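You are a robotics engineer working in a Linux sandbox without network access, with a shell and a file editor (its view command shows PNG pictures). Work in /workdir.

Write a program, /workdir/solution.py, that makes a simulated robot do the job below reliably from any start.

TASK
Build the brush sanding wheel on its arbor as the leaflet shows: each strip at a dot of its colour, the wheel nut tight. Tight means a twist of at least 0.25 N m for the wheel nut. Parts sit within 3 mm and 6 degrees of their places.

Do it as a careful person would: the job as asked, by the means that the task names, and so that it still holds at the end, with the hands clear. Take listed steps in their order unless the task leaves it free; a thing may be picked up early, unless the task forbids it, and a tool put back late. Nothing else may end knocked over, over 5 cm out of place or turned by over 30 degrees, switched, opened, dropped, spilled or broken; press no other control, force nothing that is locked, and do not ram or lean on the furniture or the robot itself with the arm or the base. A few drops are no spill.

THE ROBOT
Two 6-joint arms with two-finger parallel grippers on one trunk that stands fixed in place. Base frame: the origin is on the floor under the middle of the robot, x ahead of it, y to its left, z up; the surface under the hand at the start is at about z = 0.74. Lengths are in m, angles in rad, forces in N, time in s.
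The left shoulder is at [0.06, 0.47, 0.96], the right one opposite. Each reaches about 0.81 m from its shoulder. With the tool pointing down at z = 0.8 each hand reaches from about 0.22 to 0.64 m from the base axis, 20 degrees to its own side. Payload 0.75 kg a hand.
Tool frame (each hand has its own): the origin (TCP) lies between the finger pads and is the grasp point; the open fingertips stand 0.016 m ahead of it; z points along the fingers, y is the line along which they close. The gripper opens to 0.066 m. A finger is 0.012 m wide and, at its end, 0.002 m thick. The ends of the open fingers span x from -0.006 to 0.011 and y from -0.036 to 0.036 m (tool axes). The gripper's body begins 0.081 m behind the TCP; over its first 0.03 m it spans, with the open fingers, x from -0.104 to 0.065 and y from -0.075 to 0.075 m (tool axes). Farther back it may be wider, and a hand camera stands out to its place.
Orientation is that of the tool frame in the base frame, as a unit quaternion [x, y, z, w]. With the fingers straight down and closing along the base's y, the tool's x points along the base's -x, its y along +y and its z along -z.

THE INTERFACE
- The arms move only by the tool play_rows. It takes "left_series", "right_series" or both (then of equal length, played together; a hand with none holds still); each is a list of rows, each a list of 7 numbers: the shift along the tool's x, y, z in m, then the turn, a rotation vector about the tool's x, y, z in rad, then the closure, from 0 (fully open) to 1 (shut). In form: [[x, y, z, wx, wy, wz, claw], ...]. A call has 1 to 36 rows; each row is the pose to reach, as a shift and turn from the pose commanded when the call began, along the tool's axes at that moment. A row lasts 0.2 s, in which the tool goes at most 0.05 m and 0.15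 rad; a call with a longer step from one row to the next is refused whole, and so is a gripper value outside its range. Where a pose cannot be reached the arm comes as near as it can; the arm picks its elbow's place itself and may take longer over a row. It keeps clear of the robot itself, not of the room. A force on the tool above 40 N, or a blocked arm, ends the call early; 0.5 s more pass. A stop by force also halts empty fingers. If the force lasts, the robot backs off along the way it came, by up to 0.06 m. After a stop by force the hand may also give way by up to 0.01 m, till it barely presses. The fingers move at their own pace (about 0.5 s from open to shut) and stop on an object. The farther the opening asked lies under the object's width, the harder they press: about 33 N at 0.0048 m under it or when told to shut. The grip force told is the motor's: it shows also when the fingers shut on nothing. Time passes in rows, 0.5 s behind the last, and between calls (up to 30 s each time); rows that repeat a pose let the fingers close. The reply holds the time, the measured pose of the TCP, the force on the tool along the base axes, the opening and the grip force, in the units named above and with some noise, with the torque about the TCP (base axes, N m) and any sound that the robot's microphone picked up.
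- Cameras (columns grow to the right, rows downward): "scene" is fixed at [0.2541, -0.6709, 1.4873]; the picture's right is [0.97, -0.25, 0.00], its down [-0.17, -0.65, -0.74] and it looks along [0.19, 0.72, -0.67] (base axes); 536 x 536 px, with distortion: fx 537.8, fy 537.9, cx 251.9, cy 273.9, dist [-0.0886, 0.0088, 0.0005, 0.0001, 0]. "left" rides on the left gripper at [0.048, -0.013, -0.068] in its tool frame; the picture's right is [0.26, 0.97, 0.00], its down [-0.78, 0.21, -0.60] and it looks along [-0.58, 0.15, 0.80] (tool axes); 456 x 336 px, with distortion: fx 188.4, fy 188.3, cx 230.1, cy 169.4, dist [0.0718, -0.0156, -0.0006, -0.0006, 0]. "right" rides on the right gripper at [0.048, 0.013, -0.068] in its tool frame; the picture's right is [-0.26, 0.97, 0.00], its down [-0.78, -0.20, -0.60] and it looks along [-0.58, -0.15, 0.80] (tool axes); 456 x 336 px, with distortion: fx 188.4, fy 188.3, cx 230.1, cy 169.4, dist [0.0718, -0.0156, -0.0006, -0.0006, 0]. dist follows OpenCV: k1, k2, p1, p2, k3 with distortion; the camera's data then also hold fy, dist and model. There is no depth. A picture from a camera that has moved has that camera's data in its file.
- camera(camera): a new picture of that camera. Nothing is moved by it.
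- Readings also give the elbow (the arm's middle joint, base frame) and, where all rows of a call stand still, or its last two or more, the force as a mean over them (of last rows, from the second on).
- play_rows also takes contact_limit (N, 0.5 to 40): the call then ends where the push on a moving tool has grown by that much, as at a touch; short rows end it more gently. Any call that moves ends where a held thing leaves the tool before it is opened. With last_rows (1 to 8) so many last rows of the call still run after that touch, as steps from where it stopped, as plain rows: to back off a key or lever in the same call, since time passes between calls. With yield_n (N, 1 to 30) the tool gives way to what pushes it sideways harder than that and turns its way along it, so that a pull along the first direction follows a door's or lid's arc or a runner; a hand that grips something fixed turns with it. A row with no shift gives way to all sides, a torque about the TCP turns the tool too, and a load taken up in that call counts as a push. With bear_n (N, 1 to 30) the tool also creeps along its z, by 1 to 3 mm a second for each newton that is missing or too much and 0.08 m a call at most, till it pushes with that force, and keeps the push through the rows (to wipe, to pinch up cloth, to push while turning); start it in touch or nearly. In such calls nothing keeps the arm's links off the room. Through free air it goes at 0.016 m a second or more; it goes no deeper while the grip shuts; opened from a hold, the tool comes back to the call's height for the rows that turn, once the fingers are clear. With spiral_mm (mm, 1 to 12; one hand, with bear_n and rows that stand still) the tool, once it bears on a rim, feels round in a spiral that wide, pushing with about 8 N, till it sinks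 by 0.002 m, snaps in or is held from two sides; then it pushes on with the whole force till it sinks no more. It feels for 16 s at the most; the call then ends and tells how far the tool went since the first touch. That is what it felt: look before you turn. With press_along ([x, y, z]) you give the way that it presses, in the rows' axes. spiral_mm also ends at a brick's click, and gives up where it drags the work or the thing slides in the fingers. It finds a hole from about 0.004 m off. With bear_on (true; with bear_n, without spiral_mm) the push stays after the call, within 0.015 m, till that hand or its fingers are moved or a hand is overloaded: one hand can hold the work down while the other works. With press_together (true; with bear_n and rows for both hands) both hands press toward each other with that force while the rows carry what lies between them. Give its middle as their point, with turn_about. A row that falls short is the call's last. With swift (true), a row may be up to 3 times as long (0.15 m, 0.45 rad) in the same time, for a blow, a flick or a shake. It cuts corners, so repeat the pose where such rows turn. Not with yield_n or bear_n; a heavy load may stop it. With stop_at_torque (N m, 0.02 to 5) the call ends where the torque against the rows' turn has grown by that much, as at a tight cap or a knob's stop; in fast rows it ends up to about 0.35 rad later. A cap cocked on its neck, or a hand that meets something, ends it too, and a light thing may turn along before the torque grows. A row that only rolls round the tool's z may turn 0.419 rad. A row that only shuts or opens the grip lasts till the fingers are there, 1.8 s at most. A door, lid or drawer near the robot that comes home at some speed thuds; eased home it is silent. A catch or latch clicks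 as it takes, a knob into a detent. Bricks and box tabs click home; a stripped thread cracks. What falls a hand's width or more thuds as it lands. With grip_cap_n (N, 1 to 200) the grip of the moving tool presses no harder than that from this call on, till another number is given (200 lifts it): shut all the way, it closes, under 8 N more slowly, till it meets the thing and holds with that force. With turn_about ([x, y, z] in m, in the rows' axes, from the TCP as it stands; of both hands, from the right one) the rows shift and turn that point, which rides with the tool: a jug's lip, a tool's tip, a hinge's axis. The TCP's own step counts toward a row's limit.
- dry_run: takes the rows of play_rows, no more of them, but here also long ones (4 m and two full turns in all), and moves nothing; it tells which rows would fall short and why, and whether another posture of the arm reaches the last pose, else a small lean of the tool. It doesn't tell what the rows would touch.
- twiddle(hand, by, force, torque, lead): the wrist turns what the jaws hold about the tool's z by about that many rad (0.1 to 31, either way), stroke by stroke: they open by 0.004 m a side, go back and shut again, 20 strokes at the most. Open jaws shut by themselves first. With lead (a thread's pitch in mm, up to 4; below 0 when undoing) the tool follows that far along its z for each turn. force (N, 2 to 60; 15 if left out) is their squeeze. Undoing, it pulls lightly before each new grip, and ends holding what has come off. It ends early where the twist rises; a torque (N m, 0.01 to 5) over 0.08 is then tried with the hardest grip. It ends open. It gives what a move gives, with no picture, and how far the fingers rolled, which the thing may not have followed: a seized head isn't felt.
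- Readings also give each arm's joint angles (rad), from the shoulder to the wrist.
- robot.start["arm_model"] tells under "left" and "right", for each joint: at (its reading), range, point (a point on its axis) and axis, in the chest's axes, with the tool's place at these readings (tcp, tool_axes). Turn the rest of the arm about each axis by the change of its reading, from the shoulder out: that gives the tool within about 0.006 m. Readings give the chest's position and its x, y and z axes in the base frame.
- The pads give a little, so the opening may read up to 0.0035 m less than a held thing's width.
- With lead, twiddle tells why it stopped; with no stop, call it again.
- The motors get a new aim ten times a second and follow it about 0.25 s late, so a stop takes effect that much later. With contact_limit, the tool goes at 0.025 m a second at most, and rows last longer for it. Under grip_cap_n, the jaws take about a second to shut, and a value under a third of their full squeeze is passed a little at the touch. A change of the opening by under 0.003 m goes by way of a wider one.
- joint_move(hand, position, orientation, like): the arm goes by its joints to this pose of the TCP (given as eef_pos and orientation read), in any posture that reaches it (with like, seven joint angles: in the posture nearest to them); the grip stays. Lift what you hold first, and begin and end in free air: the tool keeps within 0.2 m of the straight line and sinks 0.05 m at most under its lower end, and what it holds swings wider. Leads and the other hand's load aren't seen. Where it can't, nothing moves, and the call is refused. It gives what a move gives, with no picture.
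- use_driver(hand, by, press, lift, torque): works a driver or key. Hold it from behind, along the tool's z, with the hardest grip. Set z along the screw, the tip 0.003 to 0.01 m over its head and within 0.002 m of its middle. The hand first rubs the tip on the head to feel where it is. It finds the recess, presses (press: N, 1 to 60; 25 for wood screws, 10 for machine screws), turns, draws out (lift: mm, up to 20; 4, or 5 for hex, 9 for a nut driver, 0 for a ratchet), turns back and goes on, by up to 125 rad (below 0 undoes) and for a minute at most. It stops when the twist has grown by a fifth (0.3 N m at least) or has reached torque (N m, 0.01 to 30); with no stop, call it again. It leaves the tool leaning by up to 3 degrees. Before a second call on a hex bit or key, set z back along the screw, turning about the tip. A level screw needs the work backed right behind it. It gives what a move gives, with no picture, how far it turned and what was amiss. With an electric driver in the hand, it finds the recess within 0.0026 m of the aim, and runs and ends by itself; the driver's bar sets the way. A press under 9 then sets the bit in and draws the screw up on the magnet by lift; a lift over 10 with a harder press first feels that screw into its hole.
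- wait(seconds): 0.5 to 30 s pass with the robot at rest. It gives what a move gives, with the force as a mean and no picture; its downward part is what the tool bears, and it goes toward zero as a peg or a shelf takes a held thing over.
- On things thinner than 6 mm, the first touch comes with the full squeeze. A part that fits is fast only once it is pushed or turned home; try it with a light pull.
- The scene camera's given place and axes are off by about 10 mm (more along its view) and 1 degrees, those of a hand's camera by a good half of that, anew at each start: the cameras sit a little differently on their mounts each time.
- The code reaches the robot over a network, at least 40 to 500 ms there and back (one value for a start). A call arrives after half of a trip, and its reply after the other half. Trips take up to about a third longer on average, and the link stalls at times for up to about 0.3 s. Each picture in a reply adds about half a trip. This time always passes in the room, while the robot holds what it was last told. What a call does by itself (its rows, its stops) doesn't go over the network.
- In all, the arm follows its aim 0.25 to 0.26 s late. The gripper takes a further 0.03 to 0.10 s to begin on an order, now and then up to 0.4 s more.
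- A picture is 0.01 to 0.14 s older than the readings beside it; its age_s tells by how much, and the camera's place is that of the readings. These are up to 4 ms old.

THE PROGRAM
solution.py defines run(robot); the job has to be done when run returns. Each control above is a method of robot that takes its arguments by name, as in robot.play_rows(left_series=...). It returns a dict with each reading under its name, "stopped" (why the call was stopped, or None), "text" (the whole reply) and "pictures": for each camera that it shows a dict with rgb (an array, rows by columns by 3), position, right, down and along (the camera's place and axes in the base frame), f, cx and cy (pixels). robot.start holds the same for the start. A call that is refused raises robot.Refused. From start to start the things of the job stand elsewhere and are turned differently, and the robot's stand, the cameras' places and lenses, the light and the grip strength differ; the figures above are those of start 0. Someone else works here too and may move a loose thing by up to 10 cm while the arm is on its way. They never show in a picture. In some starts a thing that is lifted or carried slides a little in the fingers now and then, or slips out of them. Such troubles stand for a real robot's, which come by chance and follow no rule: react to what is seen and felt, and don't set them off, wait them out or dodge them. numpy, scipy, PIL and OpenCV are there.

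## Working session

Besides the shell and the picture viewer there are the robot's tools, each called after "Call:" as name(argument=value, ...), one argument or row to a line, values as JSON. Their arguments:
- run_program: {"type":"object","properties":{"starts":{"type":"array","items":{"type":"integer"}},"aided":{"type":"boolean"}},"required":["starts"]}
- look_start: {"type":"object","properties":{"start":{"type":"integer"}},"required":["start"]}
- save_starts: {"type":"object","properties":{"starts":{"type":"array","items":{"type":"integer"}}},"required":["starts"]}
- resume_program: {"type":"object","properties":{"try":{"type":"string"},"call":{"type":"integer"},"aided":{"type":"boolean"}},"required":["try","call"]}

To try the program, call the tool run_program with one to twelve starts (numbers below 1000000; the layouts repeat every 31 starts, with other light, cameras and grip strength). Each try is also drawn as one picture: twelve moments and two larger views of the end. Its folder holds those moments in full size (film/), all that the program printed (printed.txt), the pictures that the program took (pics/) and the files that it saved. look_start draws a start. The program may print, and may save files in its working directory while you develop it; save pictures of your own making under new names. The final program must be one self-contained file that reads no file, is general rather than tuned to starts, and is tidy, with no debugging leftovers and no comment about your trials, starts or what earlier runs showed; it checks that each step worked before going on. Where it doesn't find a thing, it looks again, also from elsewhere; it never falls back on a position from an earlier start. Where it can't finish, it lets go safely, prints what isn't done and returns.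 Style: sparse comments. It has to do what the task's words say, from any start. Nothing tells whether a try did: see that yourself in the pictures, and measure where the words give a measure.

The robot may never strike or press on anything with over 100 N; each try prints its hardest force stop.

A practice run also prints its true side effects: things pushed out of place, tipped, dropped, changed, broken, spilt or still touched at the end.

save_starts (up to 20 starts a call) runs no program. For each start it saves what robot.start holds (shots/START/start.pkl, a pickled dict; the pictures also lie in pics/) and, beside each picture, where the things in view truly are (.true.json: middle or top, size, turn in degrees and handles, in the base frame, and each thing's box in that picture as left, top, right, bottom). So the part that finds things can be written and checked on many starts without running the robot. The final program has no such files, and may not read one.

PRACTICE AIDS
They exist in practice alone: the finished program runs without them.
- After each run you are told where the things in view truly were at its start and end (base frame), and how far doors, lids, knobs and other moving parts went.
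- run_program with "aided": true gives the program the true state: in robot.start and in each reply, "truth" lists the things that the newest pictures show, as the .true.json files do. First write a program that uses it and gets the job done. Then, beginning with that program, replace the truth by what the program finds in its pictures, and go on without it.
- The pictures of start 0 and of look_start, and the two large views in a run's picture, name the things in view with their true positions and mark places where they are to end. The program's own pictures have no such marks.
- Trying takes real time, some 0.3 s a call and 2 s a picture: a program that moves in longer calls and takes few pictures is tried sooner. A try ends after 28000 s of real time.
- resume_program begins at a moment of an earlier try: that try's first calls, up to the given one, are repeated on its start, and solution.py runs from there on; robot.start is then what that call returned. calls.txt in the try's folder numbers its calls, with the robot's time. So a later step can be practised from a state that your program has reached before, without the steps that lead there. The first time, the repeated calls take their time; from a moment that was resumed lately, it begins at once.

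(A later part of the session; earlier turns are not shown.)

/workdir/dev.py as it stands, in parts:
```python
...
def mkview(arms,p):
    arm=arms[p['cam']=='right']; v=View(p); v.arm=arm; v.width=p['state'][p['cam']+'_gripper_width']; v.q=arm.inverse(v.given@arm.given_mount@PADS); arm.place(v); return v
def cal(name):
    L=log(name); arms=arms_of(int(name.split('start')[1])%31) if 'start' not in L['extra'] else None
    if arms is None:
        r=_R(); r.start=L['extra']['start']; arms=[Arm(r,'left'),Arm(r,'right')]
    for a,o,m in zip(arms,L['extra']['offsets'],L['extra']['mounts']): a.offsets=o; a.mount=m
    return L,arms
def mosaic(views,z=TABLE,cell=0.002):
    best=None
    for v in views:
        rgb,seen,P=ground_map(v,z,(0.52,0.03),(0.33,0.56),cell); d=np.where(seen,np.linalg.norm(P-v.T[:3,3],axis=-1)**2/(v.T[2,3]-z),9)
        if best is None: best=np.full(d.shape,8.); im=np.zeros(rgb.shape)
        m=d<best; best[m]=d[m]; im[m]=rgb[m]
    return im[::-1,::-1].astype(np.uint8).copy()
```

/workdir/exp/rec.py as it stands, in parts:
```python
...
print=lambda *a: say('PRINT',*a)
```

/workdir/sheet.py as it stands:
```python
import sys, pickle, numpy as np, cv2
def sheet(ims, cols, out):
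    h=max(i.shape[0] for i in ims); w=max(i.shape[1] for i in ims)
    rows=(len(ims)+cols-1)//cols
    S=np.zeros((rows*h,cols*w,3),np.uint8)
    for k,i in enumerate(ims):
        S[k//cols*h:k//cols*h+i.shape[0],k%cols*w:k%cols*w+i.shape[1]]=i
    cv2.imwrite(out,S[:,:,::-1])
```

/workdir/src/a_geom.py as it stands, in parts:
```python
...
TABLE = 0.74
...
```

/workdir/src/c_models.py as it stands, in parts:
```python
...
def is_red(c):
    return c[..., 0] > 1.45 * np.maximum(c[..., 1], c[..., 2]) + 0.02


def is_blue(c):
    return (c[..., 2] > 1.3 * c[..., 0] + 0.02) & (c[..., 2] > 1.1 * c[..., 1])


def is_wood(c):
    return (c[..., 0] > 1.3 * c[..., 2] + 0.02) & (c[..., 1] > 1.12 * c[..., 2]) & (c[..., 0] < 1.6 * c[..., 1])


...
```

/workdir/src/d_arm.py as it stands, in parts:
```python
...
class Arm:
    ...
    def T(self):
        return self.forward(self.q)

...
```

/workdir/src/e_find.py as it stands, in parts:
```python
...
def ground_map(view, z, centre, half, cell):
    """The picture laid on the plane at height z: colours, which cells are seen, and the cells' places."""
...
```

```bash
cd /workdir && cat src/h_job.py; cat exp/rec.py exp/tail.py exp/full.py; cat dev.py summ.py sh.py
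```

```text
# ---------------------------------------------------------------- the job

STRIP_DEPTH = 0.025
PITCH, TIGHT = 1.5 * MM, 0.45
PECKS = np.array([(0, 0), (0, 0), (1, 0), (-1, 0), (0, 1), (0, -1)])


class Job(Handler):
    """The steps of the leaflet."""

    def __init__(self, robot):
        super().__init__(robot)
        self.stack = PLATE_TOP

    def attempt(self, thing, put, is_home):
        """Fits one part, and starts over after whatever goes wrong."""
        for _ in range(8):
            try:
                self.free_hands()
                if thing.goal is None or not is_home(thing):
                    thing.goal = None
                    if thing.T is None:
                        self.search(thing)
                    put(thing)
                    if not is_home(thing):
                        thing.lose()
                        raise Lost(f"the {thing.kind.name} is not in its place")
                thing.T, thing.fitted = thing.goal, True
                return
            except Failed as trouble:
                print(f"Trying again: {trouble}.")
                thing.lose()
        raise Failed(f"the {thing.kind.name} could not be fitted")

    def free_hands(self):
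        for arm in self.arms:
            if arm.load:
                self.put_aside(arm)

    def sunk(self, arm, mouth):
        return mouth[2, 3] - (arm.T @ arm.load.held)[2, 3]

    def enter(self, arm, mouth, tolerance, depth=0.005):
        """Lowers the held thing's foot into a close fit; tells whether it went in."""
        held = arm.load.held
        goal = mouth @ inv(held)
        arm.reach(shift(z=0.004) @ goal, shift(z=0.01) @ goal, tolerance, 4, held[:3, 3])
        arm.press_on(shift(z=0.004) @ goal, shift(z=-0.008) @ goal)
        if self.sunk(arm, mouth) < depth:
            arm.press_on(shift(z=-0.008) @ goal, shift(z=-0.014) @ goal)
        return self.sunk(arm, mouth) >= depth

    def close_look(self, arm, target, bearing=None):
        """A picture from where the hand is, if that shows the target well, else from a better place."""
        if arm and arm.shows(target, arm.T) and bearing is None:
            return arm.look()
        return self.look_at(target, 0.15, None, bearing, 0.7)

    # ---- collar, flanges and hub

    def slide_on(self, thing):
        seat = self.plate @ shift(z=self.stack)
        arm, grasp, seat = self.fetch(thing, [seat], STUD_TOP - self.stack + 0.025)
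        mouth = shift(z=HEX_TOP - self.stack) @ seat
        self.carry(arm, shift(z=STUD_TOP - HEX_TOP + 0.008) @ mouth)
        thing.goal = seat
        for peck in PECKS:
            self.check_hold(arm)
            arm.line(shift(z=0.012) @ mouth @ inv(thing.held), 0.004)
            if self.enter(arm, mouth @ shift(*peck * 1.2 * MM), 0.9 * MM, min(0.005, 0.55 * (HEX_TOP - self.stack))):
                break
            self.carry(arm, shift(z=0.008) @ mouth)
        else:
            raise Failed(f"the {thing.kind.name} does not go onto the arbor")
        arm.line(shift(z=-0.004) @ seat @ inv(thing.held), 0.004)
        if self.sunk(arm, seat) < -0.004:
            raise Failed(f"the {thing.kind.name} sticks on the arbor")
        self.let_go(arm, grasp.opening)

    def is_seated(self, thing):
        """Whether the ring or hub is seen on top of the stack."""
        top = thing.goal[:3, 3] + thing.kind.block.top * UP
        for bearing in (None, 0.75 * np.pi, 1.25 * np.pi):
            fit = sight(self.close_look(self.working, top, bearing), thing.kind, thing.goal, [0.003] * 3 + [0.02] * 3, 0.004)
            if fit.score > 0.45 and gap(fit.world, thing.goal)[0] < 0.003:
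                return True
        return False

    def stack_up(self, kind):
        things = self.loose(kind)
        thing = min(things, key=lambda t: np.inf if t.T is None else self.hold_costs(t, [t.T], 0.04)[0].min())
        self.attempt(thing, self.slide_on, self.is_seated)
        self.stack += kind.block.top
        return thing

    # ---- strips

    def see_wheel(self, view, hub, guess=None):
        """The hub's pose as this picture has it, or None."""
        if view.arm.load:
            view.blockers.append((view.arm.mount @ view.arm.load.held, view.arm.load.kind.shape.solids))
        if guess is None:
            fit = sight(view, WHEEL, hub.T, [0.003, 0.003, 0.002, 0.015, 0.015, 0.04], 0.003)
        else:
            fit = sight(view, WHEEL, guess, [0.0007] * 3 + [0.005, 0.005, 0.015])
        return fit.world if fit.score > 0.6 else guess

    def wheel_from_above(self, arm, hub, mouth):
        """With the strip held over the wheel, backs off till the hub's top is well in view, and sights it."""
        top, over = apply(hub.T, [0, 0, STRIP_HEIGHT]), shift(z=0.032) @ mouth
        back = heading(bearing_of(-(over @ inv(arm.load.held))[:3, 2]))
        for far in np.arange(0, 0.08, 0.01):
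            if arm.shows(top, shift(*far * back) @ over @ inv(arm.load.held), 60):
                break
        self.carry(arm, shift(*far * back) @ over)
        wheel = self.see_wheel(self.check_hold(arm), hub)
        if wheel is None:
            raise Failed("the hub is not seen on the arbor")
        arm.line(over @ inv(arm.load.held), 0.008)
        return wheel

    def is_caught(self, arm, T):
        """A light pull away from the hub tells a strip in its slot from one beside it."""
        goal = T @ inv(arm.load.held)
        before = arm.T @ arm.load.held
        arm.line(shift(*0.008 * T[:3, 0]) @ goal, 0.001)
        moved = (arm.T @ arm.load.held - before)[:3, 3] @ T[:3, 0]
        arm.line(goal, 0.002)
        return moved < 0.0045

    def slot_in(self, strip, hub, slot):
        place = turn(slot * np.pi / 6) @ shift(SLOT_RADIUS, 0, STRIP_HEIGHT)
        arm, grasp, _ = self.fetch(strip, [hub.T @ place @ shift(z=-STRIP_DEPTH)], STRIP_DEPTH + 0.045)
        strip.goal = hub.T @ place @ shift(z=-STRIP_HEIGHT)
        for n, peck in enumerate(PECKS):
            if n % 2 == 0:
                wheel = self.wheel_from_above(arm, hub, hub.T @ place)
                arm.line(shift(z=0.015) @ wheel @ place @ inv(strip.held), 0.004)
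            self.carry(arm, shift(z=0.008) @ wheel @ place)
            wheel = self.see_wheel(self.check_hold(arm), hub, wheel)
            if self.enter(arm, wheel @ place @ shift(*peck * MM), 0.7 * MM):
                deep = wheel @ place @ shift(z=-STRIP_DEPTH)
                arm.line(deep @ inv(strip.held), 0.003)
                if self.sunk(arm, deep) > -0.01 and self.is_caught(arm, deep):
                    self.let_go(arm, grasp.opening)
                    return
            arm.line(shift(z=0.012) @ wheel @ place @ inv(strip.held), 0.004)
        raise Failed(f"the {strip.kind.name} does not go into its slot")

    def slot_state(self, strip, hub):
        """Whether the strip's colour shows in its slot, and whether it shows beside it, as when the strip stands proud."""
        colour = strip.kind.spots[0][2]
        place = turn(np.round(yaw_of(inv(hub.T) @ strip.goal) / (np.pi / 6)) * np.pi / 6) @ shift(SLOT_RADIUS, 0, STRIP_HEIGHT)
        points = apply(place, level([(0, -1), (0, 1), (-0.8, 0), (1, 0), (0, 5.7), (0, -5.7), (5, 4.8), (5, -4.8)], 0) * MM)
        for swing in (None, 1, -1, 0.5, -0.5):
            bearing = None if swing is None else np.pi + wrap(yaw_of(strip.goal) + np.pi / 2, np.pi) * swing
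            view = self.close_look(self.working, apply(hub.T, points[0]), bearing)
            wheel = self.see_wheel(view, hub)
            if wheel is not None:
                P, eye = apply(inv(view.T) @ wheel, points), (inv(wheel) @ view.T)[:3, 3]
                slant = apply(inv(place), eye)
                if view.sees(P).all() and not hidden(points, eye, WHEEL.shape.solids).any() and abs(slant[1]) > 0.25 * slant[2]:
                    shows = colour(view.sample(view.soft, view.project(P)) / view.white)
                    return shows[:4].sum() >= 3, shows[4:].sum() >= 1
        raise Failed("a slot of the hub cannot be seen")

    def push_home(self, strip):
        """Presses a strip that stands proud down with the shut fingertips."""
        touches = [Grasp(np.array([0.012, 0, STRIP_HEIGHT + 0.002]), toward, lean, 0.0)
                   for toward in np.arange(0, 360, 30) * DEG for lean in np.arange(15, 50, 10) * DEG]
        cost = self.hold_costs(strip, [strip.goal], 0.06, touches)[0][0]
        a, g = np.unravel_index(cost.argmin(), cost.shape)
        if not np.isfinite(cost[a, g]):
            raise Failed("no finger gets to the strip")
        arm, goal = self.arms[a], strip.goal @ touches[g].T
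        self.travel(arm, shift(z=0.055) @ goal, 0.001)
        arm.line(shift(z=-0.008) @ goal, 0.002)
        arm.line(shift(z=0.03) @ goal)
        arm.grip(OPEN)

    def is_slotted(self, strip, hub):
        for _ in range(3):
            filled, proud = self.slot_state(strip, hub)
            if not (filled and proud):
                return filled
            self.push_home(strip)
        raise Failed(f"a {strip.kind.name} sticks in its slot")

    def next_strip(self, kind, hub, slots):
        """The strip and slot to do next, paired so that few strips need a change of hold."""
        strips = [strip for strip in self.loose(kind) if strip.T is not None]
        if not strips:
            return self.loose(kind)[0], slots[0]
        places = [hub.T @ turn(slot * np.pi / 6) @ shift(SLOT_RADIUS, 0, STRIP_HEIGHT - STRIP_DEPTH) for slot in slots]
        put = self.hold_costs(strips[0], places, STRIP_DEPTH + 0.045)[0].clip(0, 50)
        pick = np.array([self.hold_costs(strip, [strip.T], 0.04)[0] for strip in strips]).clip(0, 50)
        cost = np.minimum((pick + put).min((2, 3)), pick.min((2, 3)) + put.min((1, 2)) + 1.5 * REGRASP_COST)
        i, j = min(zip(*linear_sum_assignment(cost)), key=lambda pair: pick[pair[0]].min() + 3 * strips[pair[0]].T[0, 3])
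        return strips[i], slots[j]

    def fill(self, kind, hub, slots):
        while slots:
            strip, slot = self.next_strip(kind, hub, slots)
            self.attempt(strip, lambda s: self.slot_in(s, hub, slot), lambda s: self.is_slotted(s, hub))
            slots.remove(slot)

    # ---- the nut

    def sweep(self, arm, hold):
        """The widest span of turns about the arbor, first and last going clockwise, that the hand can make in this hold."""
        axis = shift(*self.plate[:3, 3])
        turns = bearing_of(arm.shoulder - axis[:3, 3]) - bearing_of(-hold[:3, 2]) + np.arange(-72, 73, 2) * DEG
        poses = np.array([axis @ turn(a) @ hold for a in turns])
        ok = (arm.slack(poses) > 0.06) & (arm.slack(shift(z=0.02) @ poses) > 0.04)
        ok &= room(*hand_points(OPEN), poses, [self.leaflet]) > 0.01
        spans = [list(group) for good, group in itertools.groupby(range(len(turns)), ok.__getitem__) if good]
        span = max(spans, key=len, default=[len(turns) // 2])
        return turns[span[-1]], turns[span[0]]

    def swing(self, arm, hold, first, last, step, sink=0.0, **options):
        turns = np.linspace(0, 1, int(abs(first - last) / step) + 2)[1:]
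        axis = shift(*self.plate[:3, 3])
        arm.follow(list(arm.inverse(np.array([axis @ shift(z=-sink * t) @ turn(first + (last - first) * t) @ hold for t in turns]))),
                   **options)

    def stroke(self, arm, hold, first, last):
        """Turns the pinched nut clockwise; tells whether the twist stopped it."""
        try:
            self.swing(arm, hold, first, last, 0.075, (first - last) / (2 * np.pi) * PITCH, stop_at_torque=TIGHT)
        except Stopped as stop:
            if "torque" not in str(stop):
                raise
            return True
        return False

    def start_nut(self, nut):
        top = shift(*self.plate[:3, 3]) @ shift(z=STUD_TOP)
        arm, _, _ = self.fetch(nut, [top, top @ turn(18 * DEG)], 0.025)
        first, last = self.sweep(arm, shift(z=STUD_TOP) @ inv(nut.held))
        mouth = top @ turn(first)
        self.carry(arm, shift(z=0.008) @ mouth)
        self.check_hold(arm)
        nut.goal = shift(*self.plate[:3, 3]) @ shift(z=self.stack)
        goal = mouth @ inv(nut.held)
        arm.reach(shift(z=0.004) @ goal, shift(z=0.01) @ goal, 0.7 * MM, 5, nut.held[:3, 3])
        arm.press_on(shift(z=0.004) @ goal, shift(z=-0.008) @ goal)
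        self.stroke(arm, shift(z=STUD_TOP - 0.008) @ inv(nut.held), first, last)
        self.let_go(arm, OPEN)

    def nut_height(self, view, height):
        """How high the nut's foot stands on the stud, or None if the nut is not seen there."""
        axis = shift(*self.plate[:3, 3])
        fits = [sight(view, NUT, axis @ shift(z=height) @ turn(a * DEG), [0.002, 0.002, 0.003, 0.03, 0.03, 0.15], 0.003)
                for a in range(0, 72, 18)]
        fit = max(fits, key=lambda fit: fit.score)
        off = (inv(axis) @ fit.world)[:3, 3]
        return off[2] if fit.score > 0.42 and np.hypot(*off[:2]) < 0.003 else None

    def screw_down(self, nut):
        """Turns a nut that sits on the stud till it is tight; tells whether it was there and went down."""
        heights = [self.nut_height(self.close_look(self.working, nut.goal[:3, 3] + 0.025 * UP, bearing), guess)
                   for bearing, guess in ((None, STUD_TOP - 0.004), (np.pi, self.stack + 0.003))]
        if heights == [None, None]:
            return False
        height = next(h for h in heights if h is not None)
        pinches = [Grasp(np.array([-0.006, 0, 0.011]), 0, lean * DEG, 0.043).T for lean in (30, 35, 40, 45)]
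        arm, pinch = max(itertools.product(self.arms, pinches), key=lambda o: -np.diff(self.sweep(o[0], shift(z=height) @ o[1]))[0])
        first, last = self.sweep(arm, shift(z=height) @ pinch)
        last = max(last, first - 2.5)
        start = shift(*self.plate[:3, 3]) @ shift(z=height) @ turn(first) @ pinch
        self.travel(arm, start @ shift(z=-STAND_OFF), OPEN)
        arm.line(start, 0.005)
        stops, mark, turned = 0, height, 0.0
        while stops < 2 and turned < 6 * np.pi:
            hold = shift(z=height) @ pinch
            if not 0.038 < arm.grip(0) < 0.05:
                self.let_go(arm, OPEN)
                raise Lost("the grip missed the nut")
            stopped = self.stroke(arm, shift(z=-0.003) @ hold, first, last)
            arm.grip(0.05, OPEN)
            now = first - wrap(first - bearing_of(-arm.T[:3, 2]) - 1) - 1
            self.swing(arm, hold, now, first, 0.12)
            seen = self.nut_height(arm.look(), height)
            height = height if seen is None else (height + 2 * seen) / 3
            stops = stops + 1 if stopped and height < self.stack + 1.5 * MM else 0
            mark, turned = (height, 0.0) if height < mark - MM else (mark, turned + first - last)
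        arm.line(arm.T @ shift(z=-STAND_OFF), 0.01)
        if stops < 2:
            raise Failed("the wheel nut does not run down the thread" if height > self.stack + 1.5 * MM else
                         "the wheel nut does not get tight")
        return True

    def build(self):
        self.begin()
        self.take_stock()
        self.stack_up(COLLAR)
        self.stack_up(FLANGE)
        hub = self.stack_up(HUB)
        hub.T = self.plate @ shift(z=self.stack - STRIP_HEIGHT)
        self.fill(COARSE, hub, [1, 3, 5, 7, 9, 11])
        self.fill(FINE, hub, [0, 2, 4, 6, 8, 10])
        self.stack_up(FLANGE)
        self.attempt(self.loose(NUT)[0], self.start_nut, self.screw_down)
        self.park()
import pickle as _pk, time as _time, traceback as _tb, functools as _ft
np.set_printoptions(linewidth=200,suppress=True,precision=1)
_out=open('out.txt','w',buffering=1); _R=[None]
def say(*a): _out.write(' '.join(map(str,a))+'\n')
class Rec:
    def __init__(s,r): s.r=r; s.start=r.start; s.Refused=r.Refused; s.log=[]; s.pics=[]; s.tag=''; s.last=r.start; s.extra={'fits':[],'start':r.start}; s.n0=0; _R[0]=s
    def __getattr__(s,n):
        def f(**kw):
            rep=getattr(s.r,n)(**kw)
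            if n=='camera':
                p=rep['pictures'][kw['camera']]
                s.pics.append(dict(p,tag=s.tag,cam=kw['camera'],call=s.n0+len(s.log)+1,truth=rep.get('truth'),state={k:v for k,v in s.last.items() if k not in('pictures','text','truth','arm_model')}))
            else: s.last=rep
            s.log.append((n,kw,{k:v for k,v in rep.items() if k not in('pictures','truth')},s.tag))
            return rep
        return f
    def save(s): _pk.dump({'log':s.log,'pics':s.pics,'extra':s.extra},open('log.pkl','wb'))
_KINDS={k.name:k for k in (COLLAR,FLANGE,HUB,NUT,COARSE,FINE,RACK,WHEEL)}
def _enc(o,job):
    if isinstance(o,Kind): return ('K',o.name)
    if isinstance(o,Thing): return ('T',job.things.index(o))
    if isinstance(o,Arm): return ('A',job.arms.index(o))
    if isinstance(o,Block): return ('B',dict(o.__dict__))
    if isinstance(o,list): return ('L',[_enc(x,job) for x in o])
    return ('V',o)
def _dec(e,job):
    k,v=e
    if k=='K': return _KINDS[v]
    if k=='T': return job.things[v]
    if k=='A': return job.arms[v]
    if k=='B': b=Block.__new__(Block); b.__dict__.update(v); return b
    if k=='L': return [_dec(x,job) for x in v]
    return v
def checkpoint(job,name):
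    r=_R[0]; E=lambda o,skip=():{k:_enc(v,job) for k,v in o.__dict__.items() if k not in skip+('robot','reply','sightings')}
    st=dict(job=E(job,('arms','things')),arms=[E(a) for a in job.arms],things=[E(t) for t in job.things],call=r.n0+len(r.log),t=r.last['t'],q=r.last['left_joint angles']+r.last['right_joint angles'])
    r.extra.setdefault('cp',{})[name]=st; r.extra.update(plate=job.plate,offsets=[a.offsets for a in job.arms],mounts=[a.mount for a in job.arms],given=[a.given_mount for a in job.arms])
    say('== checkpoint',name,'call',st['call'],'t',st['t'])
def restore(r,run,name):
    st=_pk.load(open(f'/workdir/runs/{run}/log.pkl','rb'))['extra']['cp'][name]
    job=Job.__new__(Job); job.robot=r; job.arms=[Arm.__new__(Arm) for _ in st['arms']]; job.things=[Thing(None) for _ in st['things']]
    for o,d in [(job,st['job'])]+list(zip(job.arms,st['arms']))+list(zip(job.things,st['things'])): o.__dict__.update({k:_dec(v,job) for k,v in d.items()})
    for a in job.arms: a.robot=r
    r.n0=st['call']; rep=r.wait(seconds=0.5)
    say('restored',st['t'],rep['t'],np.abs(np.array(rep['left_joint angles']+rep['right_joint angles'])-st['q']).max())
    for a in job.arms: a.take(rep)
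    return job
def _short(v):
    if isinstance(v,Thing): return v.kind.name
    if isinstance(v,Kind): return v.name
    if isinstance(v,Arm): return v.side
    if isinstance(v,Grasp): return 'g(%d,%d)'%(np.arctan2(-v.T[1,2],-v.T[0,2])/DEG,round(np.arccos(-v.T[2,2])/DEG))
    if isinstance(v,np.ndarray) and v.shape==(4,4): return '[%.1f %.1f %.1f %.0f]'%(*v[:3,3]*1000,yaw_of(v)/DEG)
    if isinstance(v,(bool,np.bool_,int,np.integer,str)) or v is None: return str(v)
    if isinstance(v,(float,np.floating)): return '%.4g'%v
    if isinstance(v,tuple): return '('+' '.join(map(_short,v))+')'
    return '.'
_depth=[0]
def trace(cls,*names):
    for n in names:
        def w(f,n):
            def g(self,*a,**k):
                r=_R[0]; old=r.tag; r.tag=n; say(' '*_depth[0]+f'>{n}',*map(_short,a),f"@{r.n0+len(r.log)} t{r.last['t']:.0f}"); _depth[0]+=1
                try:
                    res=f(self,*a,**k)
                    if _short(res) not in('None','.'): say(' '*_depth[0]+'=',_short(res))
                    return res
                except Exception as e: say(' '*_depth[0]+'!',type(e).__name__,e); raise
                finally: _depth[0]-=1; r.tag=old
            return g
        if hasattr(cls,n): setattr(cls,n,w(getattr(cls,n),n))
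_sight=sight; _quiet=[0]
def sight(view,kind,guess,*a,**k):
    f=_sight(view,kind,guess,*a,**k)
    if not _quiet[0]:
        _R[0].extra['fits'].append((view.n,kind.name,inv(view.T)@guess,f.T,f.score))
        say(' '*_depth[0]+f'see#{view.n}',kind.name,'%.2f'%f.score,f.count,to_vec(inv(guess)@f.world)*1000)
    return f
def _hush(f):
    def g(*a,**k):
        _quiet[0]+=1
        try: return f(*a,**k)
        finally: _quiet[0]-=1
    return g
for _n in ('find_round','find_racks','find_strips','find_fallen'):
    if _n in globals(): globals()[_n]=_hush(globals()[_n])
_look=Arm.look
def _l(s): v=_look(s); v.n=len(_R[0].pics)-1; return v
Arm.look=_l
_learn=Arm.learn
def _le(s,T,g):
    p=s.load.held[:3,3] if s.load else np.zeros(3)
    if g>0.3: say(' '*_depth[0]+'miss',(apply(s.T,p)-apply(T,p))*1000)
    _learn(s,T,g)
Arm.learn=_le
trace(Arm,'regain')
trace(Job,'attempt','route','pick','set_down','check_hold','enter','sunk','slide_on','slot_in','is_caught','slot_state','is_seated','push_home','start_nut','screw_down','stroke','search','spot','put_aside','make_room','nut_height')
_att=Job.attempt
def _a(s,t,*a):
    _att(s,t,*a); checkpoint(s,t.kind.name[0]+str(sum(x.fitted for x in s.things)))
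Job.attempt=_a
_ts=Job.take_stock
def _t(s):
    _ts(s); checkpoint(s,'stock')
    for t in s.things:
        if t.rack is None: say(t.kind.name,_short(t.T))
    say('plate',_short(s.plate),[a.offsets*1000 for a in s.arms])
Job.take_stock=_t
Job.nut_height=_hush(Job.nut_height)
print=lambda *a: say('PRINT',*a)
def run(robot):
    r=Rec(robot); t0=_time.time(); c0=_time.process_time()
    try: experiment(r)
    except Exception: say(_tb.format_exc()); __import__('builtins').print(_tb.format_exc()[-100:])
    finally: say('real',round(_time.time()-t0),'cpu',round(_time.process_time()-c0),'robot',r.last['t']); r.save()
def experiment(r): Job(r).build()
import sys,glob,pickle,json,os,time
for _f in sorted(glob.glob('/workdir/src/*.py')):
    exec(compile(open(_f).read(),_f,'exec'))
from sheet import sheet
np.set_printoptions(linewidth=200,suppress=True,precision=3)
def start(s): return pickle.load(open(f'/workdir/shots/{s}/start.pkl','rb'))
def log(n): return pickle.load(open(sorted(glob.glob(f'/workdir/runs/{n}'))[-1]+'/log.pkl','rb'))
def rd(r,h): return pose(Rotation.from_quat(r[h+'_orientation']).as_matrix(),r[h+'_eef_pos'])
def draw(view,items,sc=2,crop=None,gamma=0.7,text=''):
    im=(255*(view.soft/255)**gamma).astype(np.uint8)
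    x0,y0,x1,y1=crop or (0,0,im.shape[1],im.shape[0])
    im=cv2.resize(im[y0:y1,x0:x1],None,fx=sc,fy=sc,interpolation=cv2.INTER_CUBIC)
    for n,(sh,T) in enumerate(items):
        k,uv,nr,d=sh.visible(view,T)
        for u in uv: cv2.circle(im,tuple((((u-[x0,y0]+0.5)*sc-0.5)*16).round().astype(int).tolist()),10,[(0,255,0),(255,255,0),(0,255,255),(255,0,255)][n%4],-1,cv2.LINE_AA,4)
    cv2.putText(im,text,(3,12),0,0.42,(255,128,0),1,cv2.LINE_AA)
    return im
def bundle(make,x0,items,sig_x,reaches=(3,2,1.5,1.5),verbose=True):
    """items: dicts view,T,prior,sigma,(arg),(group). make(x,arg)->Shape. groups share T"""
    x=np.array(x0,float); n=len(x)
    groups={}
    for i,it in enumerate(items): groups.setdefault(it.get('group',i),[]).append(it)
    for reach in reaches:
        cache={}
        def shapes(arg):
            if arg not in cache:
                cache[arg]=(make(x,arg),[make(x+np.eye(n)[j]*1e-5,arg).rows[:,:3] for j in range(n)])
            return cache[arg]
        H=np.diag(np.array(sig_x,float)**-2.); g=H@(np.array(x0)-x); back=[]; E=[]
        for G in groups.values():
            T=G[0]['T']; held=np.diag(np.array(G[0]['sigma'],float)**-2)
            A=held.copy(); B=np.zeros((6,n)); b=held@to_vec(inv(T)@G[0]['prior'])
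            for it in G:
                v=it['view']; sh,ds=shapes(it.get('arg'))
                k,uv,nr,dark=sh.visible(v,T)
                if len(k)<6: continue
                off,cl=match_edges(v,uv,nr,dark,reach)
                w=cl*sh.rows[k,14]*np.clip(1-(off/(reach+0.3))**2,0,None)**2/0.64
                J=pixel_jacobian(v,T,sh.rows[k,:3],nr)
                Jx=np.array([((v.project(apply(T,d[k]))-uv)*nr).sum(1)/1e-5 for d in ds]).T
                A+=(J.T*w)@J; B+=(J.T*w)@Jx; b+=J.T@(w*off); H+=(Jx.T*w)@Jx; g+=Jx.T@(w*off); E.append((off,w))
            Ai=np.linalg.inv(A); H-=B.T@Ai@B; g-=B.T@Ai@b; back.append((G,Ai,B,b))
        dx=np.linalg.solve(H,g); x=x+dx
        for G,Ai,B,b in back:
            T=G[0]['T']@to_pose(Ai@(b-B@dx))
            for it in G: it['T']=T
        o=np.concatenate([e[0] for e in E]); w=np.concatenate([e[1] for e in E])
        if verbose: print(reach,'rms',np.sqrt((w*o*o).sum()/w.sum()).round(3),x.round(2))
    if verbose: print('sd',np.sqrt(np.diag(np.linalg.inv(H))).round(2))
    return x
class _R: pass
def arms_of(st):
    r=_R(); r.start=start(st); return [Arm(r,'left'),Arm(r,'right')]
def mkview(arms,p):
    arm=arms[p['cam']=='right']; v=View(p); v.arm=arm; v.width=p['state'][p['cam']+'_gripper_width']; v.q=arm.inverse(v.given@arm.given_mount@PADS); arm.place(v); return v
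def cal(name):
    L=log(name); arms=arms_of(int(name.split('start')[1])%31) if 'start' not in L['extra'] else None
    if arms is None:
        r=_R(); r.start=L['extra']['start']; arms=[Arm(r,'left'),Arm(r,'right')]
    for a,o,m in zip(arms,L['extra']['offsets'],L['extra']['mounts']): a.offsets=o; a.mount=m
    return L,arms
def mosaic(views,z=TABLE,cell=0.002):
    best=None
    for v in views:
        rgb,seen,P=ground_map(v,z,(0.52,0.03),(0.33,0.56),cell); d=np.where(seen,np.linalg.norm(P-v.T[:3,3],axis=-1)**2/(v.T[2,3]-z),9)
        if best is None: best=np.full(d.shape,8.); im=np.zeros(rgb.shape)
        m=d<best; best[m]=d[m]; im[m]=rgb[m]
    return im[::-1,::-1].astype(np.uint8).copy()
import sys,re,glob
for d in sorted(sum((glob.glob(f'/workdir/runs/{a}') for a in sys.argv[1:]),[])):
    L=open(d+'/out.txt').read().split('\n'); cur=['##'+d.split('/')[-1]]; n=0
    for i,l in enumerate(L):
        s=l.strip(); nx=L[i+1].strip() if i+1<len(L) else ''
        if s.startswith('>route'):
            m=re.match(r'= \((\S+) (\w)\w+ g\((.*?)\) \[.*?\] \[(.*?)\] (\w+)',nx)
            if m and (float(m[1])>5.7 or m[3].split(',')[0] in('180','-180')): cur.append('%s%s:%.1f'%(m[2],m[3],float(m[1])))
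            elif m and m[5]=='None': cur.append('~')
        if s.startswith('>enter'): n+=1
        if s.startswith('>is_caught') and 'False' in nx: cur.append('NOTCAUGHT')
        for k in ('push_home','make_room','put_aside','search'):
            if s.startswith('>'+k): cur.append(k.upper())
        if s.startswith('PRINT'): cur.append('\n   L%d %s'%(i+1,s[20:130]))
        if s.startswith('== checkpoint'): cur.append(s.split()[2]+('(E%d)'%n if n>1 else '')); n=0
        if re.match(r'\S*(Error|Failed|Refused|Exception)',l): cur.append('\n   '+l[:150])
    print(*cur,'|',L[-2])
import sys,glob
from common import *
# usage: sh.py run scale cols sel[:crop] ...   sel = tag or index or a-b
d=sorted(glob.glob(f'runs/{sys.argv[1]}*'))[-1]; sc=float(sys.argv[2]); cols=int(sys.argv[3])
P=pickle.load(open(d+'/log.pkl','rb'))['pics']
ims=[]
for n in sys.argv[4:]:
    crop=None
    if ':' in n: n,c=n.split(':'); crop=list(map(int,c.split(',')))
    if n[0].isdigit():
        a=list(map(int,n.split('-'))); idx=range(a[0],a[-1]+1)
    else: idx=[i for i,p in enumerate(P) if p['tag']==n]
    for k in idx:
        i=P[k]['rgb']
        if crop: i=i[crop[1]:crop[3],crop[0]:crop[2]]
        i=cv2.resize(i,None,fx=sc,fy=sc,interpolation=cv2.INTER_CUBIC if sc>1 else cv2.INTER_AREA)
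        cv2.putText(i,f"{k} {P[k]['tag']}",(3,14),0,0.5,(255,255,0),1); ims.append(i)
sheet(ims,cols,'v/a.png')
```

View /workdir/start0/pics/000_scene.png

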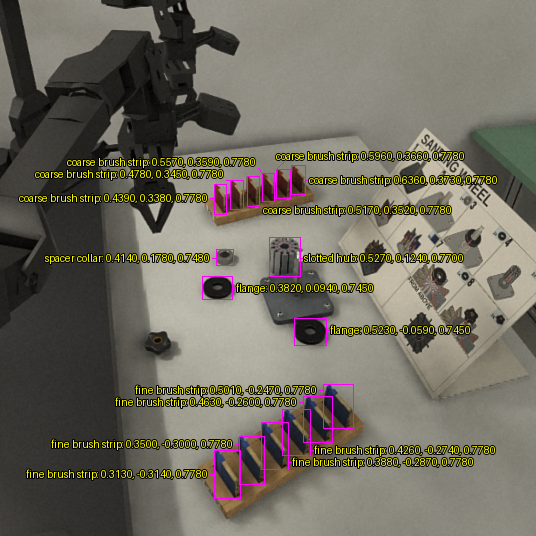

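```bash
cd /workdir && python3 summ.py '018*' | cut -c1-220; ls runs | tail -30; ls runs/018_start1; python3 - <<'E'
import json
t=json.load(open('/workdir/shots/0/pics/000_scene.true.json')) if __import__('os').path.exists('/workdir/shots/0/pics/000_scene.true.json') else None
import os; print(os.listdir('/workdir/shots/0'), os.listdir('/workdir/shots/0/pics'))
print(json.dumps(t)[:2500])
E
```

```text
##018_start0 stock s1 
   L79 the flange sticks on the arbor. PUT_ASIDE SEARCH 
   L110 the flange sticks on the arbor. PUT_ASIDE SEARCH f2(E3) h3 c4 c5 c6 ~ c7 c8 c9 ~ 
   L364 the fine strip is not where it was. SEARCH 
   TypeError: dispatcher for __array_function__ did not return an iterable | real 1026 cpu 50 robot 873.9
##018_start1 stock 
   L67 the spacer collar sits askew in the hand. PUT_ASIDE SEARCH 
   L122 the spacer collar sits askew in the hand. PUT_ASIDE SEARCH s1(E5) f2 h3 
   L221 the coarse strip is not where it was. SEARCH 
   TypeError: dispatcher for __array_function__ did not return an iterable | real 671 cpu 33 robot 557.3
##018_start13 stock s1 f2 ~ h3 l180,30:5.2 
   L109 the coarse strip is not where it was. SEARCH 
   TypeError: dispatcher for __array_function__ did not return an iterable | real 425 cpu 32 robot 336.5
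##018_start2 stock 
   L43 the spacer collar sticks on the arbor. PUT_ASIDE 
   L47 the left arm stopped in row 5 (left hand): the force on the tool passed its limit at 40 N (the readings are fr PUT_ASIDE 
   L51 the left arm stopped in row 5 (left hand): the force on the tool passed its limit at 40 N (the readings are fr PUT_ASIDE 
   L55 the left arm stopped in row 5 (left hand): the force on the tool passed its limit at 40 N (the readings are fr PUT_ASIDE 
   L59 the left arm stopped in row 4 (left hand): the force on the tool passed its limit at 40 N (the readings are fr PUT_ASIDE 
   L63 the left arm stopped in row 5 (left hand): the force on the tool passed its limit at 40 N (the readings are fr PUT_ASIDE 
   L67 the left arm stopped in row 5 (left hand): the force on the tool passed its limit at 40 N (the readings are fr PUT_ASIDE 
   L71 the left arm stopped in row 5 (left hand): the force on the tool passed its limit at 40 N (the readings are fr 
   <run_path>.Failed: the spacer collar could not be fitted | real 248 cpu 23 robot 187.8
##018_start23 stock l0,10:inf MAKE_ROOM ~ 
   L131 the left arm stopped in row 22 (left hand): the force on the tool passed its limit at 47 N (the readings are f PUT_ASIDE 
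   L134 there is no place to put the spacer collar down. PUT_ASIDE 
   L137 there is no place to put the spacer collar down. PUT_ASIDE 
   L140 there is no place to put the spacer collar down. PUT_ASIDE 
   L143 there is no place to put the spacer collar down. PUT_ASIDE 
   L146 there is no place to put the spacer collar down. PUT_ASIDE 
   L149 there is no place to put the spacer collar down. PUT_ASIDE 
   L152 there is no place to put the spacer collar down. 
   <run_path>.Failed: the spacer collar could not be fitted | real 415 cpu 30 robot 325.8
##018_start3 stock s1(E2) 
   L85 the flange sticks on the arbor. PUT_ASIDE SEARCH f2(E2) h3 c4 c5 c6(E2) c7 c8 ~ c9 ~ f10(E2) ~ f11 ~ f12 ~ f13 ~ f14(E2) f15 
   L615 the flange is not where it was. SEARCH 
   L626 the flange is not where it was. SEARCH 
   L637 the flange is not where it was. SEARCH 
   L648 the flange is not where it was. SEARCH 
   L659 the flange is not where it was. SEARCH 
   L670 the flange is not where it was. SEARCH 
   L693 the flange sits askew in the hand. PUT_ASIDE SEARCH f16 w17 | real 2297 cpu 85 robot 2049.2
##018_start4 stock s1(E3) f2 h3 c4 c5 c6 c7 ~ c8 c9 ~ 
   L361 the left arm stopped in row 9 (left hand): the force on the tool passed its limit at 40 N (the readings are fr PUT_ASIDE SEARCH 
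   TypeError: dispatcher for __array_function__ did not return an iterable | real 1073 cpu 48 robot 907.9
##018_start5 stock s1 f2 h3 
   L117 the coarse strip is not where it was. SEARCH 
   TypeError: dispatcher for __array_function__ did not return an iterable | real 399 cpu 27 robot 308.8
006_start0
007_start0
008_start14
009_start14
009_start22
009_start9
010_start0
010_start12
010_start14
011_start14
011_start3
012_start0
012_start14
012_start23
013_start14
014_start14
014_start5
015_start0
015_start12
015_start14
016_start14
017_start14
018_start0
018_start1
018_start13
018_start2
018_start23
018_start3
018_start4
018_start5
calls.txt
film
film.png
log.pkl
out.txt
pics
printed.txt
solution.py
['start.pkl', 'pics'] ['000_scene.png', '000_left.json', '000_left.png', '000_scene.json', '000_scene.true.json', '000_right.true.json', '000_right.png', '000_left.true.json', '000_right.json']
{"time_s": 0.0, "things": [{"name": "spacer collar", "centre": [0.414, 0.178, 0.748], "size": [0.036, 0.036, 0.016], "yaw": -41.0, "tilt": 0, "foot_top_z": [0.74, 0.756], "box": [216, 249, 233, 265]}, {"name": "flange", "centre": [0.382, 0.094, 0.745], "size": [0.058, 0.058, 0.01], "yaw": -7.0, "tilt": 0, "foot_top_z": [0.74, 0.75], "box": [202, 276, 232, 299]}, {"name": "flange", "centre": [0.523, -0.059, 0.745], "size": [0.058, 0.058, 0.01], "yaw": 138.0, "tilt": 0, "foot_top_z": [0.74, 0.75], "box": [294, 318, 326, 345]}, {"name": "slotted hub", "centre": [0.527, 0.124, 0.77], "size": [0.058, 0.058, 0.06], "yaw": -1.0, "tilt": 0, "foot_top_z": [0.74, 0.8], "box": [269, 237, 300, 276]}, {"name": "coarse brush strip", "centre": [0.439, 0.338, 0.778], "size": [0.054, 0.007, 0.06], "yaw": -80.0, "tilt": 1, "foot_top_z": [0.747, 0.808], "box": [214, 184, 226, 214]}, {"name": "coarse brush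 strip", "centre": [0.478, 0.345, 0.778], "size": [0.054, 0.007, 0.06], "yaw": -80.0, "tilt": 1, "foot_top_z": [0.747, 0.808], "box": [230, 180, 243, 209]}, {"name": "coarse brush strip", "centre": [0.517, 0.352, 0.778], "size": [0.054, 0.007, 0.06], "yaw": -80.0, "tilt": 1, "foot_top_z": [0.747, 0.808], "box": [247, 176, 259, 206]}, {"name": "coarse brush strip", "centre": [0.557, 0.359, 0.778], "size": [0.054, 0.007, 0.06], "yaw": -80.0, "tilt": 1, "foot_top_z": [0.747, 0.808], "box": [262, 173, 274, 201]}, {"name": "coarse brush strip", "centre": [0.596, 0.366, 0.778], "size": [0.054, 0.007, 0.06], "yaw": -80.0, "tilt": 1, "foot_top_z": [0.747, 0.808], "box": [276, 169, 290, 198]}, {"name": "coarse brush strip", "centre": [0.636, 0.373, 0.778], "size": [0.054, 0.007, 0.06], "yaw": -80.0, "tilt": 1, "foot_top_z": [0.747, 0.808], "box": [291, 165, 305, 194]}, {"name": "fine brush strip", "centre": [0.313, -0.314, 0.778], "size": [0.054, 0.007, 0.06], "yaw": -71.0, "tilt": 1, "foot_top_z": [0.747, 0.808], "box": [214, 450, 240, 498]}, {"name": "fine brush strip", "centre": [0.35, -0.3, 0.778], "size": [0.054, 0.007, 0.06], "yaw": -71.0, "tilt": 1, "foot_top_z": [0.747, 0.808], "box": [239, 436, 264, 484]}, {"name": "fine brush strip", "centre": [0.388, -0.287, 0.778], "size": [0.054, 0.007, 0.06], "yaw": -71.0, "tilt": 1, "foot_top_z": [0.747, 0.808], "box": [261, 422, 288, 469]}, {"name": "fine brush strip", "centre": [0.426, -0.274, 0.778], "size": [0.054, 0.007, 0.06], "yaw": -71.0, "tilt": 1, "foot_top_z": [0.747, 0.808], "box": [282, 409, 310, 455]}, {"name": "fine brus
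```

```bash
cd /workdir && cat > rk.py <<'E'
from dev import *
ims=[]
for s in (1,5,13,0):
    L,arms=cal(f'018_start{s}')
    views=[mkview(arms,p) for p in L['pics'][:24]]
    im=mosaic(views,TABLE+0.02,0.0025)
    ims.append(im)
sheet(ims,2,'v/a.png')
E
python3 rk.py; python3 -c "
from PIL import Image; print(Image.open('/workdir/v/a.png').size)"
```

```text
(898, 528)
```

View /workdir/v/a.png

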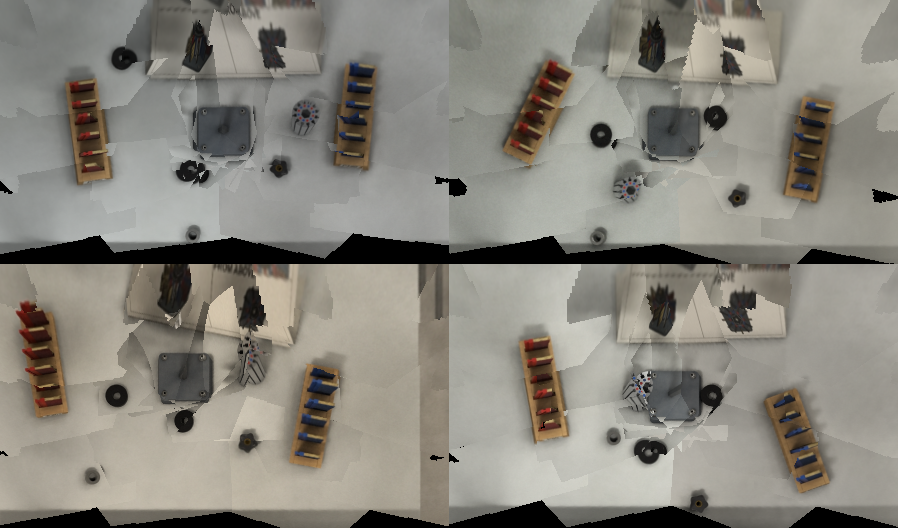

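```bash
cd /workdir && cat > rk.py <<'E'
from dev import *
ims=[]
for s in (1,5,13,0):
    L,arms=cal(f'018_start{s}')
    views=[mkview(arms,p) for p in L['pics'][:24]]
    centre, half, cell = (0.52, 0.03), (0.36, 0.62), 0.004
    votes = total = 0
    for view in views:
        rgb, seen, P = ground_map(view, TABLE + 0.015, centre, half, cell)
        weight = seen / np.linalg.norm(P - view.T[:3, 3], axis=-1) ** 2
        votes = votes + weight * is_wood(rgb / view.white)
        total = total + weight * ~(is_red(rgb / view.white) | is_blue(rgb / view.white))
    wood = (votes / np.maximum(total, 1e-6) - 0.4 * (total > 0)).astype(np.float32)
    ims.append(np.repeat(((wood+0.4).clip(0,1)*255).astype(np.uint8)[::-1,::-1,None],3,2).copy())
    v=views[1]; print(s,v.white)
    tr=L['extra']['start']['truth']
    print([ (t['name'][:4],t['centre'],t['yaw']) for t in (tr['things'] if isinstance(tr,dict) else tr) if 'strip' in t['name']][::5])
    # colours
    for v in (views[1],views[8]):
        c=(v.soft/v.white).reshape(-1,3); m=(c[:,0]>1.3*c[:,2]+0.02)
        h=np.histogram(c[m,0]/c[m,1],bins=np.arange(1,3.1,0.1))[0]; print(h)
sheet(ims,2,'v/a.png')
E
python3 rk.py
```

```text
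1 [137.331 139.276 136.99 ]
[('coar', [0.424, 0.357, 0.778], -82.0), ('coar', [0.622, 0.383, 0.778], -82.0), ('fine', [0.619, -0.307, 0.778], -96.0)]
[   6  759 3357 2843  293  169  261  333  324  297  211  125  115   65   72   75   79   67   57   66]
[  56 1222 5609   68   16   10   16   14   20    8    2    5    4    4    7    9    8    9    3    0]
5 [134.776 136.071 128.707]
[('coar', [0.48, 0.411, 0.778], -116.0), ('coar', [0.66, 0.324, 0.778], -116.0), ('fine', [0.544, -0.321, 0.778], -100.0)]
[   5  848 2814  978  562  325  259  382  534  446  169  108   80   76   64   77   55   72   63   63]
[  32  900 6526  150    3    0    0    0    0    0    0    0    0    0    0    0    0    0    0    0]
13 [165.16  158.619 145.613]
[('coar', [0.502, 0.463, 0.778], -81.0), ('coar', [0.7, 0.494, 0.778], -81.0), ('fine', [0.532, -0.206, 0.778], -100.0)]
[  15  580 1873  984  229  127   99  114  152  275  397  474  311  187   89  104   72   49   61   53]
[  50 1006 5779   84    3    0    0    0    0    0    0    0    0    0    0    0    0    0    0    0]
0 [168.097 167.371 159.564]
[('coar', [0.439, 0.338, 0.778], -80.0), ('coar', [0.636, 0.373, 0.778], -80.0), ('fine', [0.463, -0.26, 0.778], -71.0)]
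[  15  624 3110 2848  412  218  259  286  256  178  103   75   78   66   71   66   77   77   71   72]
[  16  735 3805   22    3    2    1    0    0    0    0    0    0    0    0    0    0    0    0    0]
```

View /workdir/v/a.png

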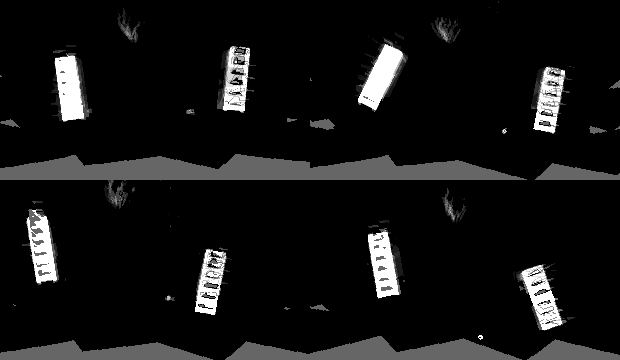

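```bash
cd /workdir && sed -n 12,46p runs/018_start2/out.txt | cut -c1-150; echo; sed -n 45,80p runs/018_start0/out.txt | cut -c1-150
```

```text
hub [461.8 -81.5 739.9 28]
flange [757.4 358.2 739.7 0]
flange [313.2 135.7 739.6 0]
wheel nut [350.3 -3.3 739.1 30]
spacer collar [429.8 135.8 739.7 0]
rack [428.8 327.9 740.0 -134]
rack [602.9 -282.6 740.0 -3]
plate [527.7 28.1 740.5 -0] [array([-16.4,  -6.6,   2.7,  56.2, -16.8,  -9.5]), array([-10.2,  -8.1,   7.8,  11.1,  -1.4, -55.4])]
>attempt spacer collar . . @52 t89
 >slide_on spacer collar @52 t89
  >route spacer collar . 0.1352 @52 t89
   = (1.111 left g(0,40) [0.0 0.0 0.0 60] [527.7 28.1 754.5 160] 0)
  >pick left spacer collar g(0,40) [0.0 0.0 0.0 60] @52 t89
   see#24 spacer collar 0.78 85 [ 2.6  0.6  0.2 -6.3  3.9 -0. ]
   miss [2.9 0.1 0.6]
   miss [ 0.8  0.6 -0.2]
  >check_hold left @61 t138
   see#25 spacer collar 0.70 79 [  0.1   0.3   0.4  -7.3 -12.7  -0. ]
  >enter left [527.7 28.1 844.7 160] 0.0009 0.005 @63 t140
   miss [-1.9  0.7 -3.4]
   miss [-0.9  0.4 -0.7]
   miss [-0.8  0.4 -1.5]
   miss [-0.4  0.6 -1.7]
   >sunk left [527.7 28.1 844.7 160] @68 t163
    = 0.0002231
   >sunk left [527.7 28.1 844.7 160] @69 t166
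    = 0.00563
   = True
  >sunk left [527.7 28.1 754.5 160] @70 t171
   = -0.009885
  ! Failed the spacer collar sticks on the arbor
PRINT Trying again: the spacer collar sticks on the arbor.
 >put_aside left @70 t171
  >regain @71 t173
  ! Stopped the left arm stopped in row 5 (left hand): the force on the tool passed its limit at 40 N (the readings are from after the stop); the comm

  >sunk left [525.9 30.8 754.2 160] @69 t158
   = -0.001669
 >is_seated spacer collar @71 t161
  see#26 spacer collar 0.63 86 [ 1.1  0.4 -0.  -9.4  4.4  0.4]
  = True
== checkpoint s1 call 72 t 161.0
>attempt flange . . @72 t161
 >slide_on flange @72 t161
  >route flange . 0.1192 @72 t161
   = (0.846 left g(0,35) [0.0 0.0 0.0 50] [525.9 30.8 770.2 120] 0)
  >pick left flange g(0,35) [0.0 0.0 0.0 50] @72 t161
   see#27 flange 0.79 81 [ 1.   0.2 -0.3  0.3 -0.7  0. ]
   miss [1.4 0.8 0.2]
   miss [0.4 0.6 0.2]
  >check_hold left @81 t191
   see#28 flange 0.61 73 [ 0.9 -0.1  0.4 -6.1  5.7  0. ]
   see#28 flange 0.61 73 [ 0.9 -0.1  0.4 -6.3  5.8  0. ]
   see#28 flange 0.61 73 [   2.    -0.1    0.7   -5.8 -112.6    0. ]
   see#28 flange 0.43 74 [  0.4  -0.1   1.2 -36.7 103.3   0. ]
   see#28 flange 0.46 75 [   1.2   -1.4    0.2  -28.1 -178.6   -0. ]
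   see#28 flange 0.22 76 [-2.5 -1.   2.   5.8 45.2 -0. ]
   see#28 flange 0.28 73 [  1.1   0.7  -0.9   1.4 -51.8   0. ]
   see#28 flange 0.28 73 [-1.1  0.1  2.  56.4 41.2 -0. ]
  >enter left [525.9 30.8 844.4 120] 0.0009 0.005 @83 t193
   miss [-1.3 -0.2  0.1]
   miss [-0.8 -0.4 -0.8]
   >sunk left [525.9 30.8 844.4 120] @86 t207
    = 0.002531
   >sunk left [525.9 30.8 844.4 120] @87 t210
    = 0.007135
   = True
  >sunk left [525.9 30.8 770.2 120] @88 t214
   = -0.008229
  ! Failed the flange sticks on the arbor
PRINT Trying again: the flange sticks on the arbor.
 >put_aside left @88 t214
```

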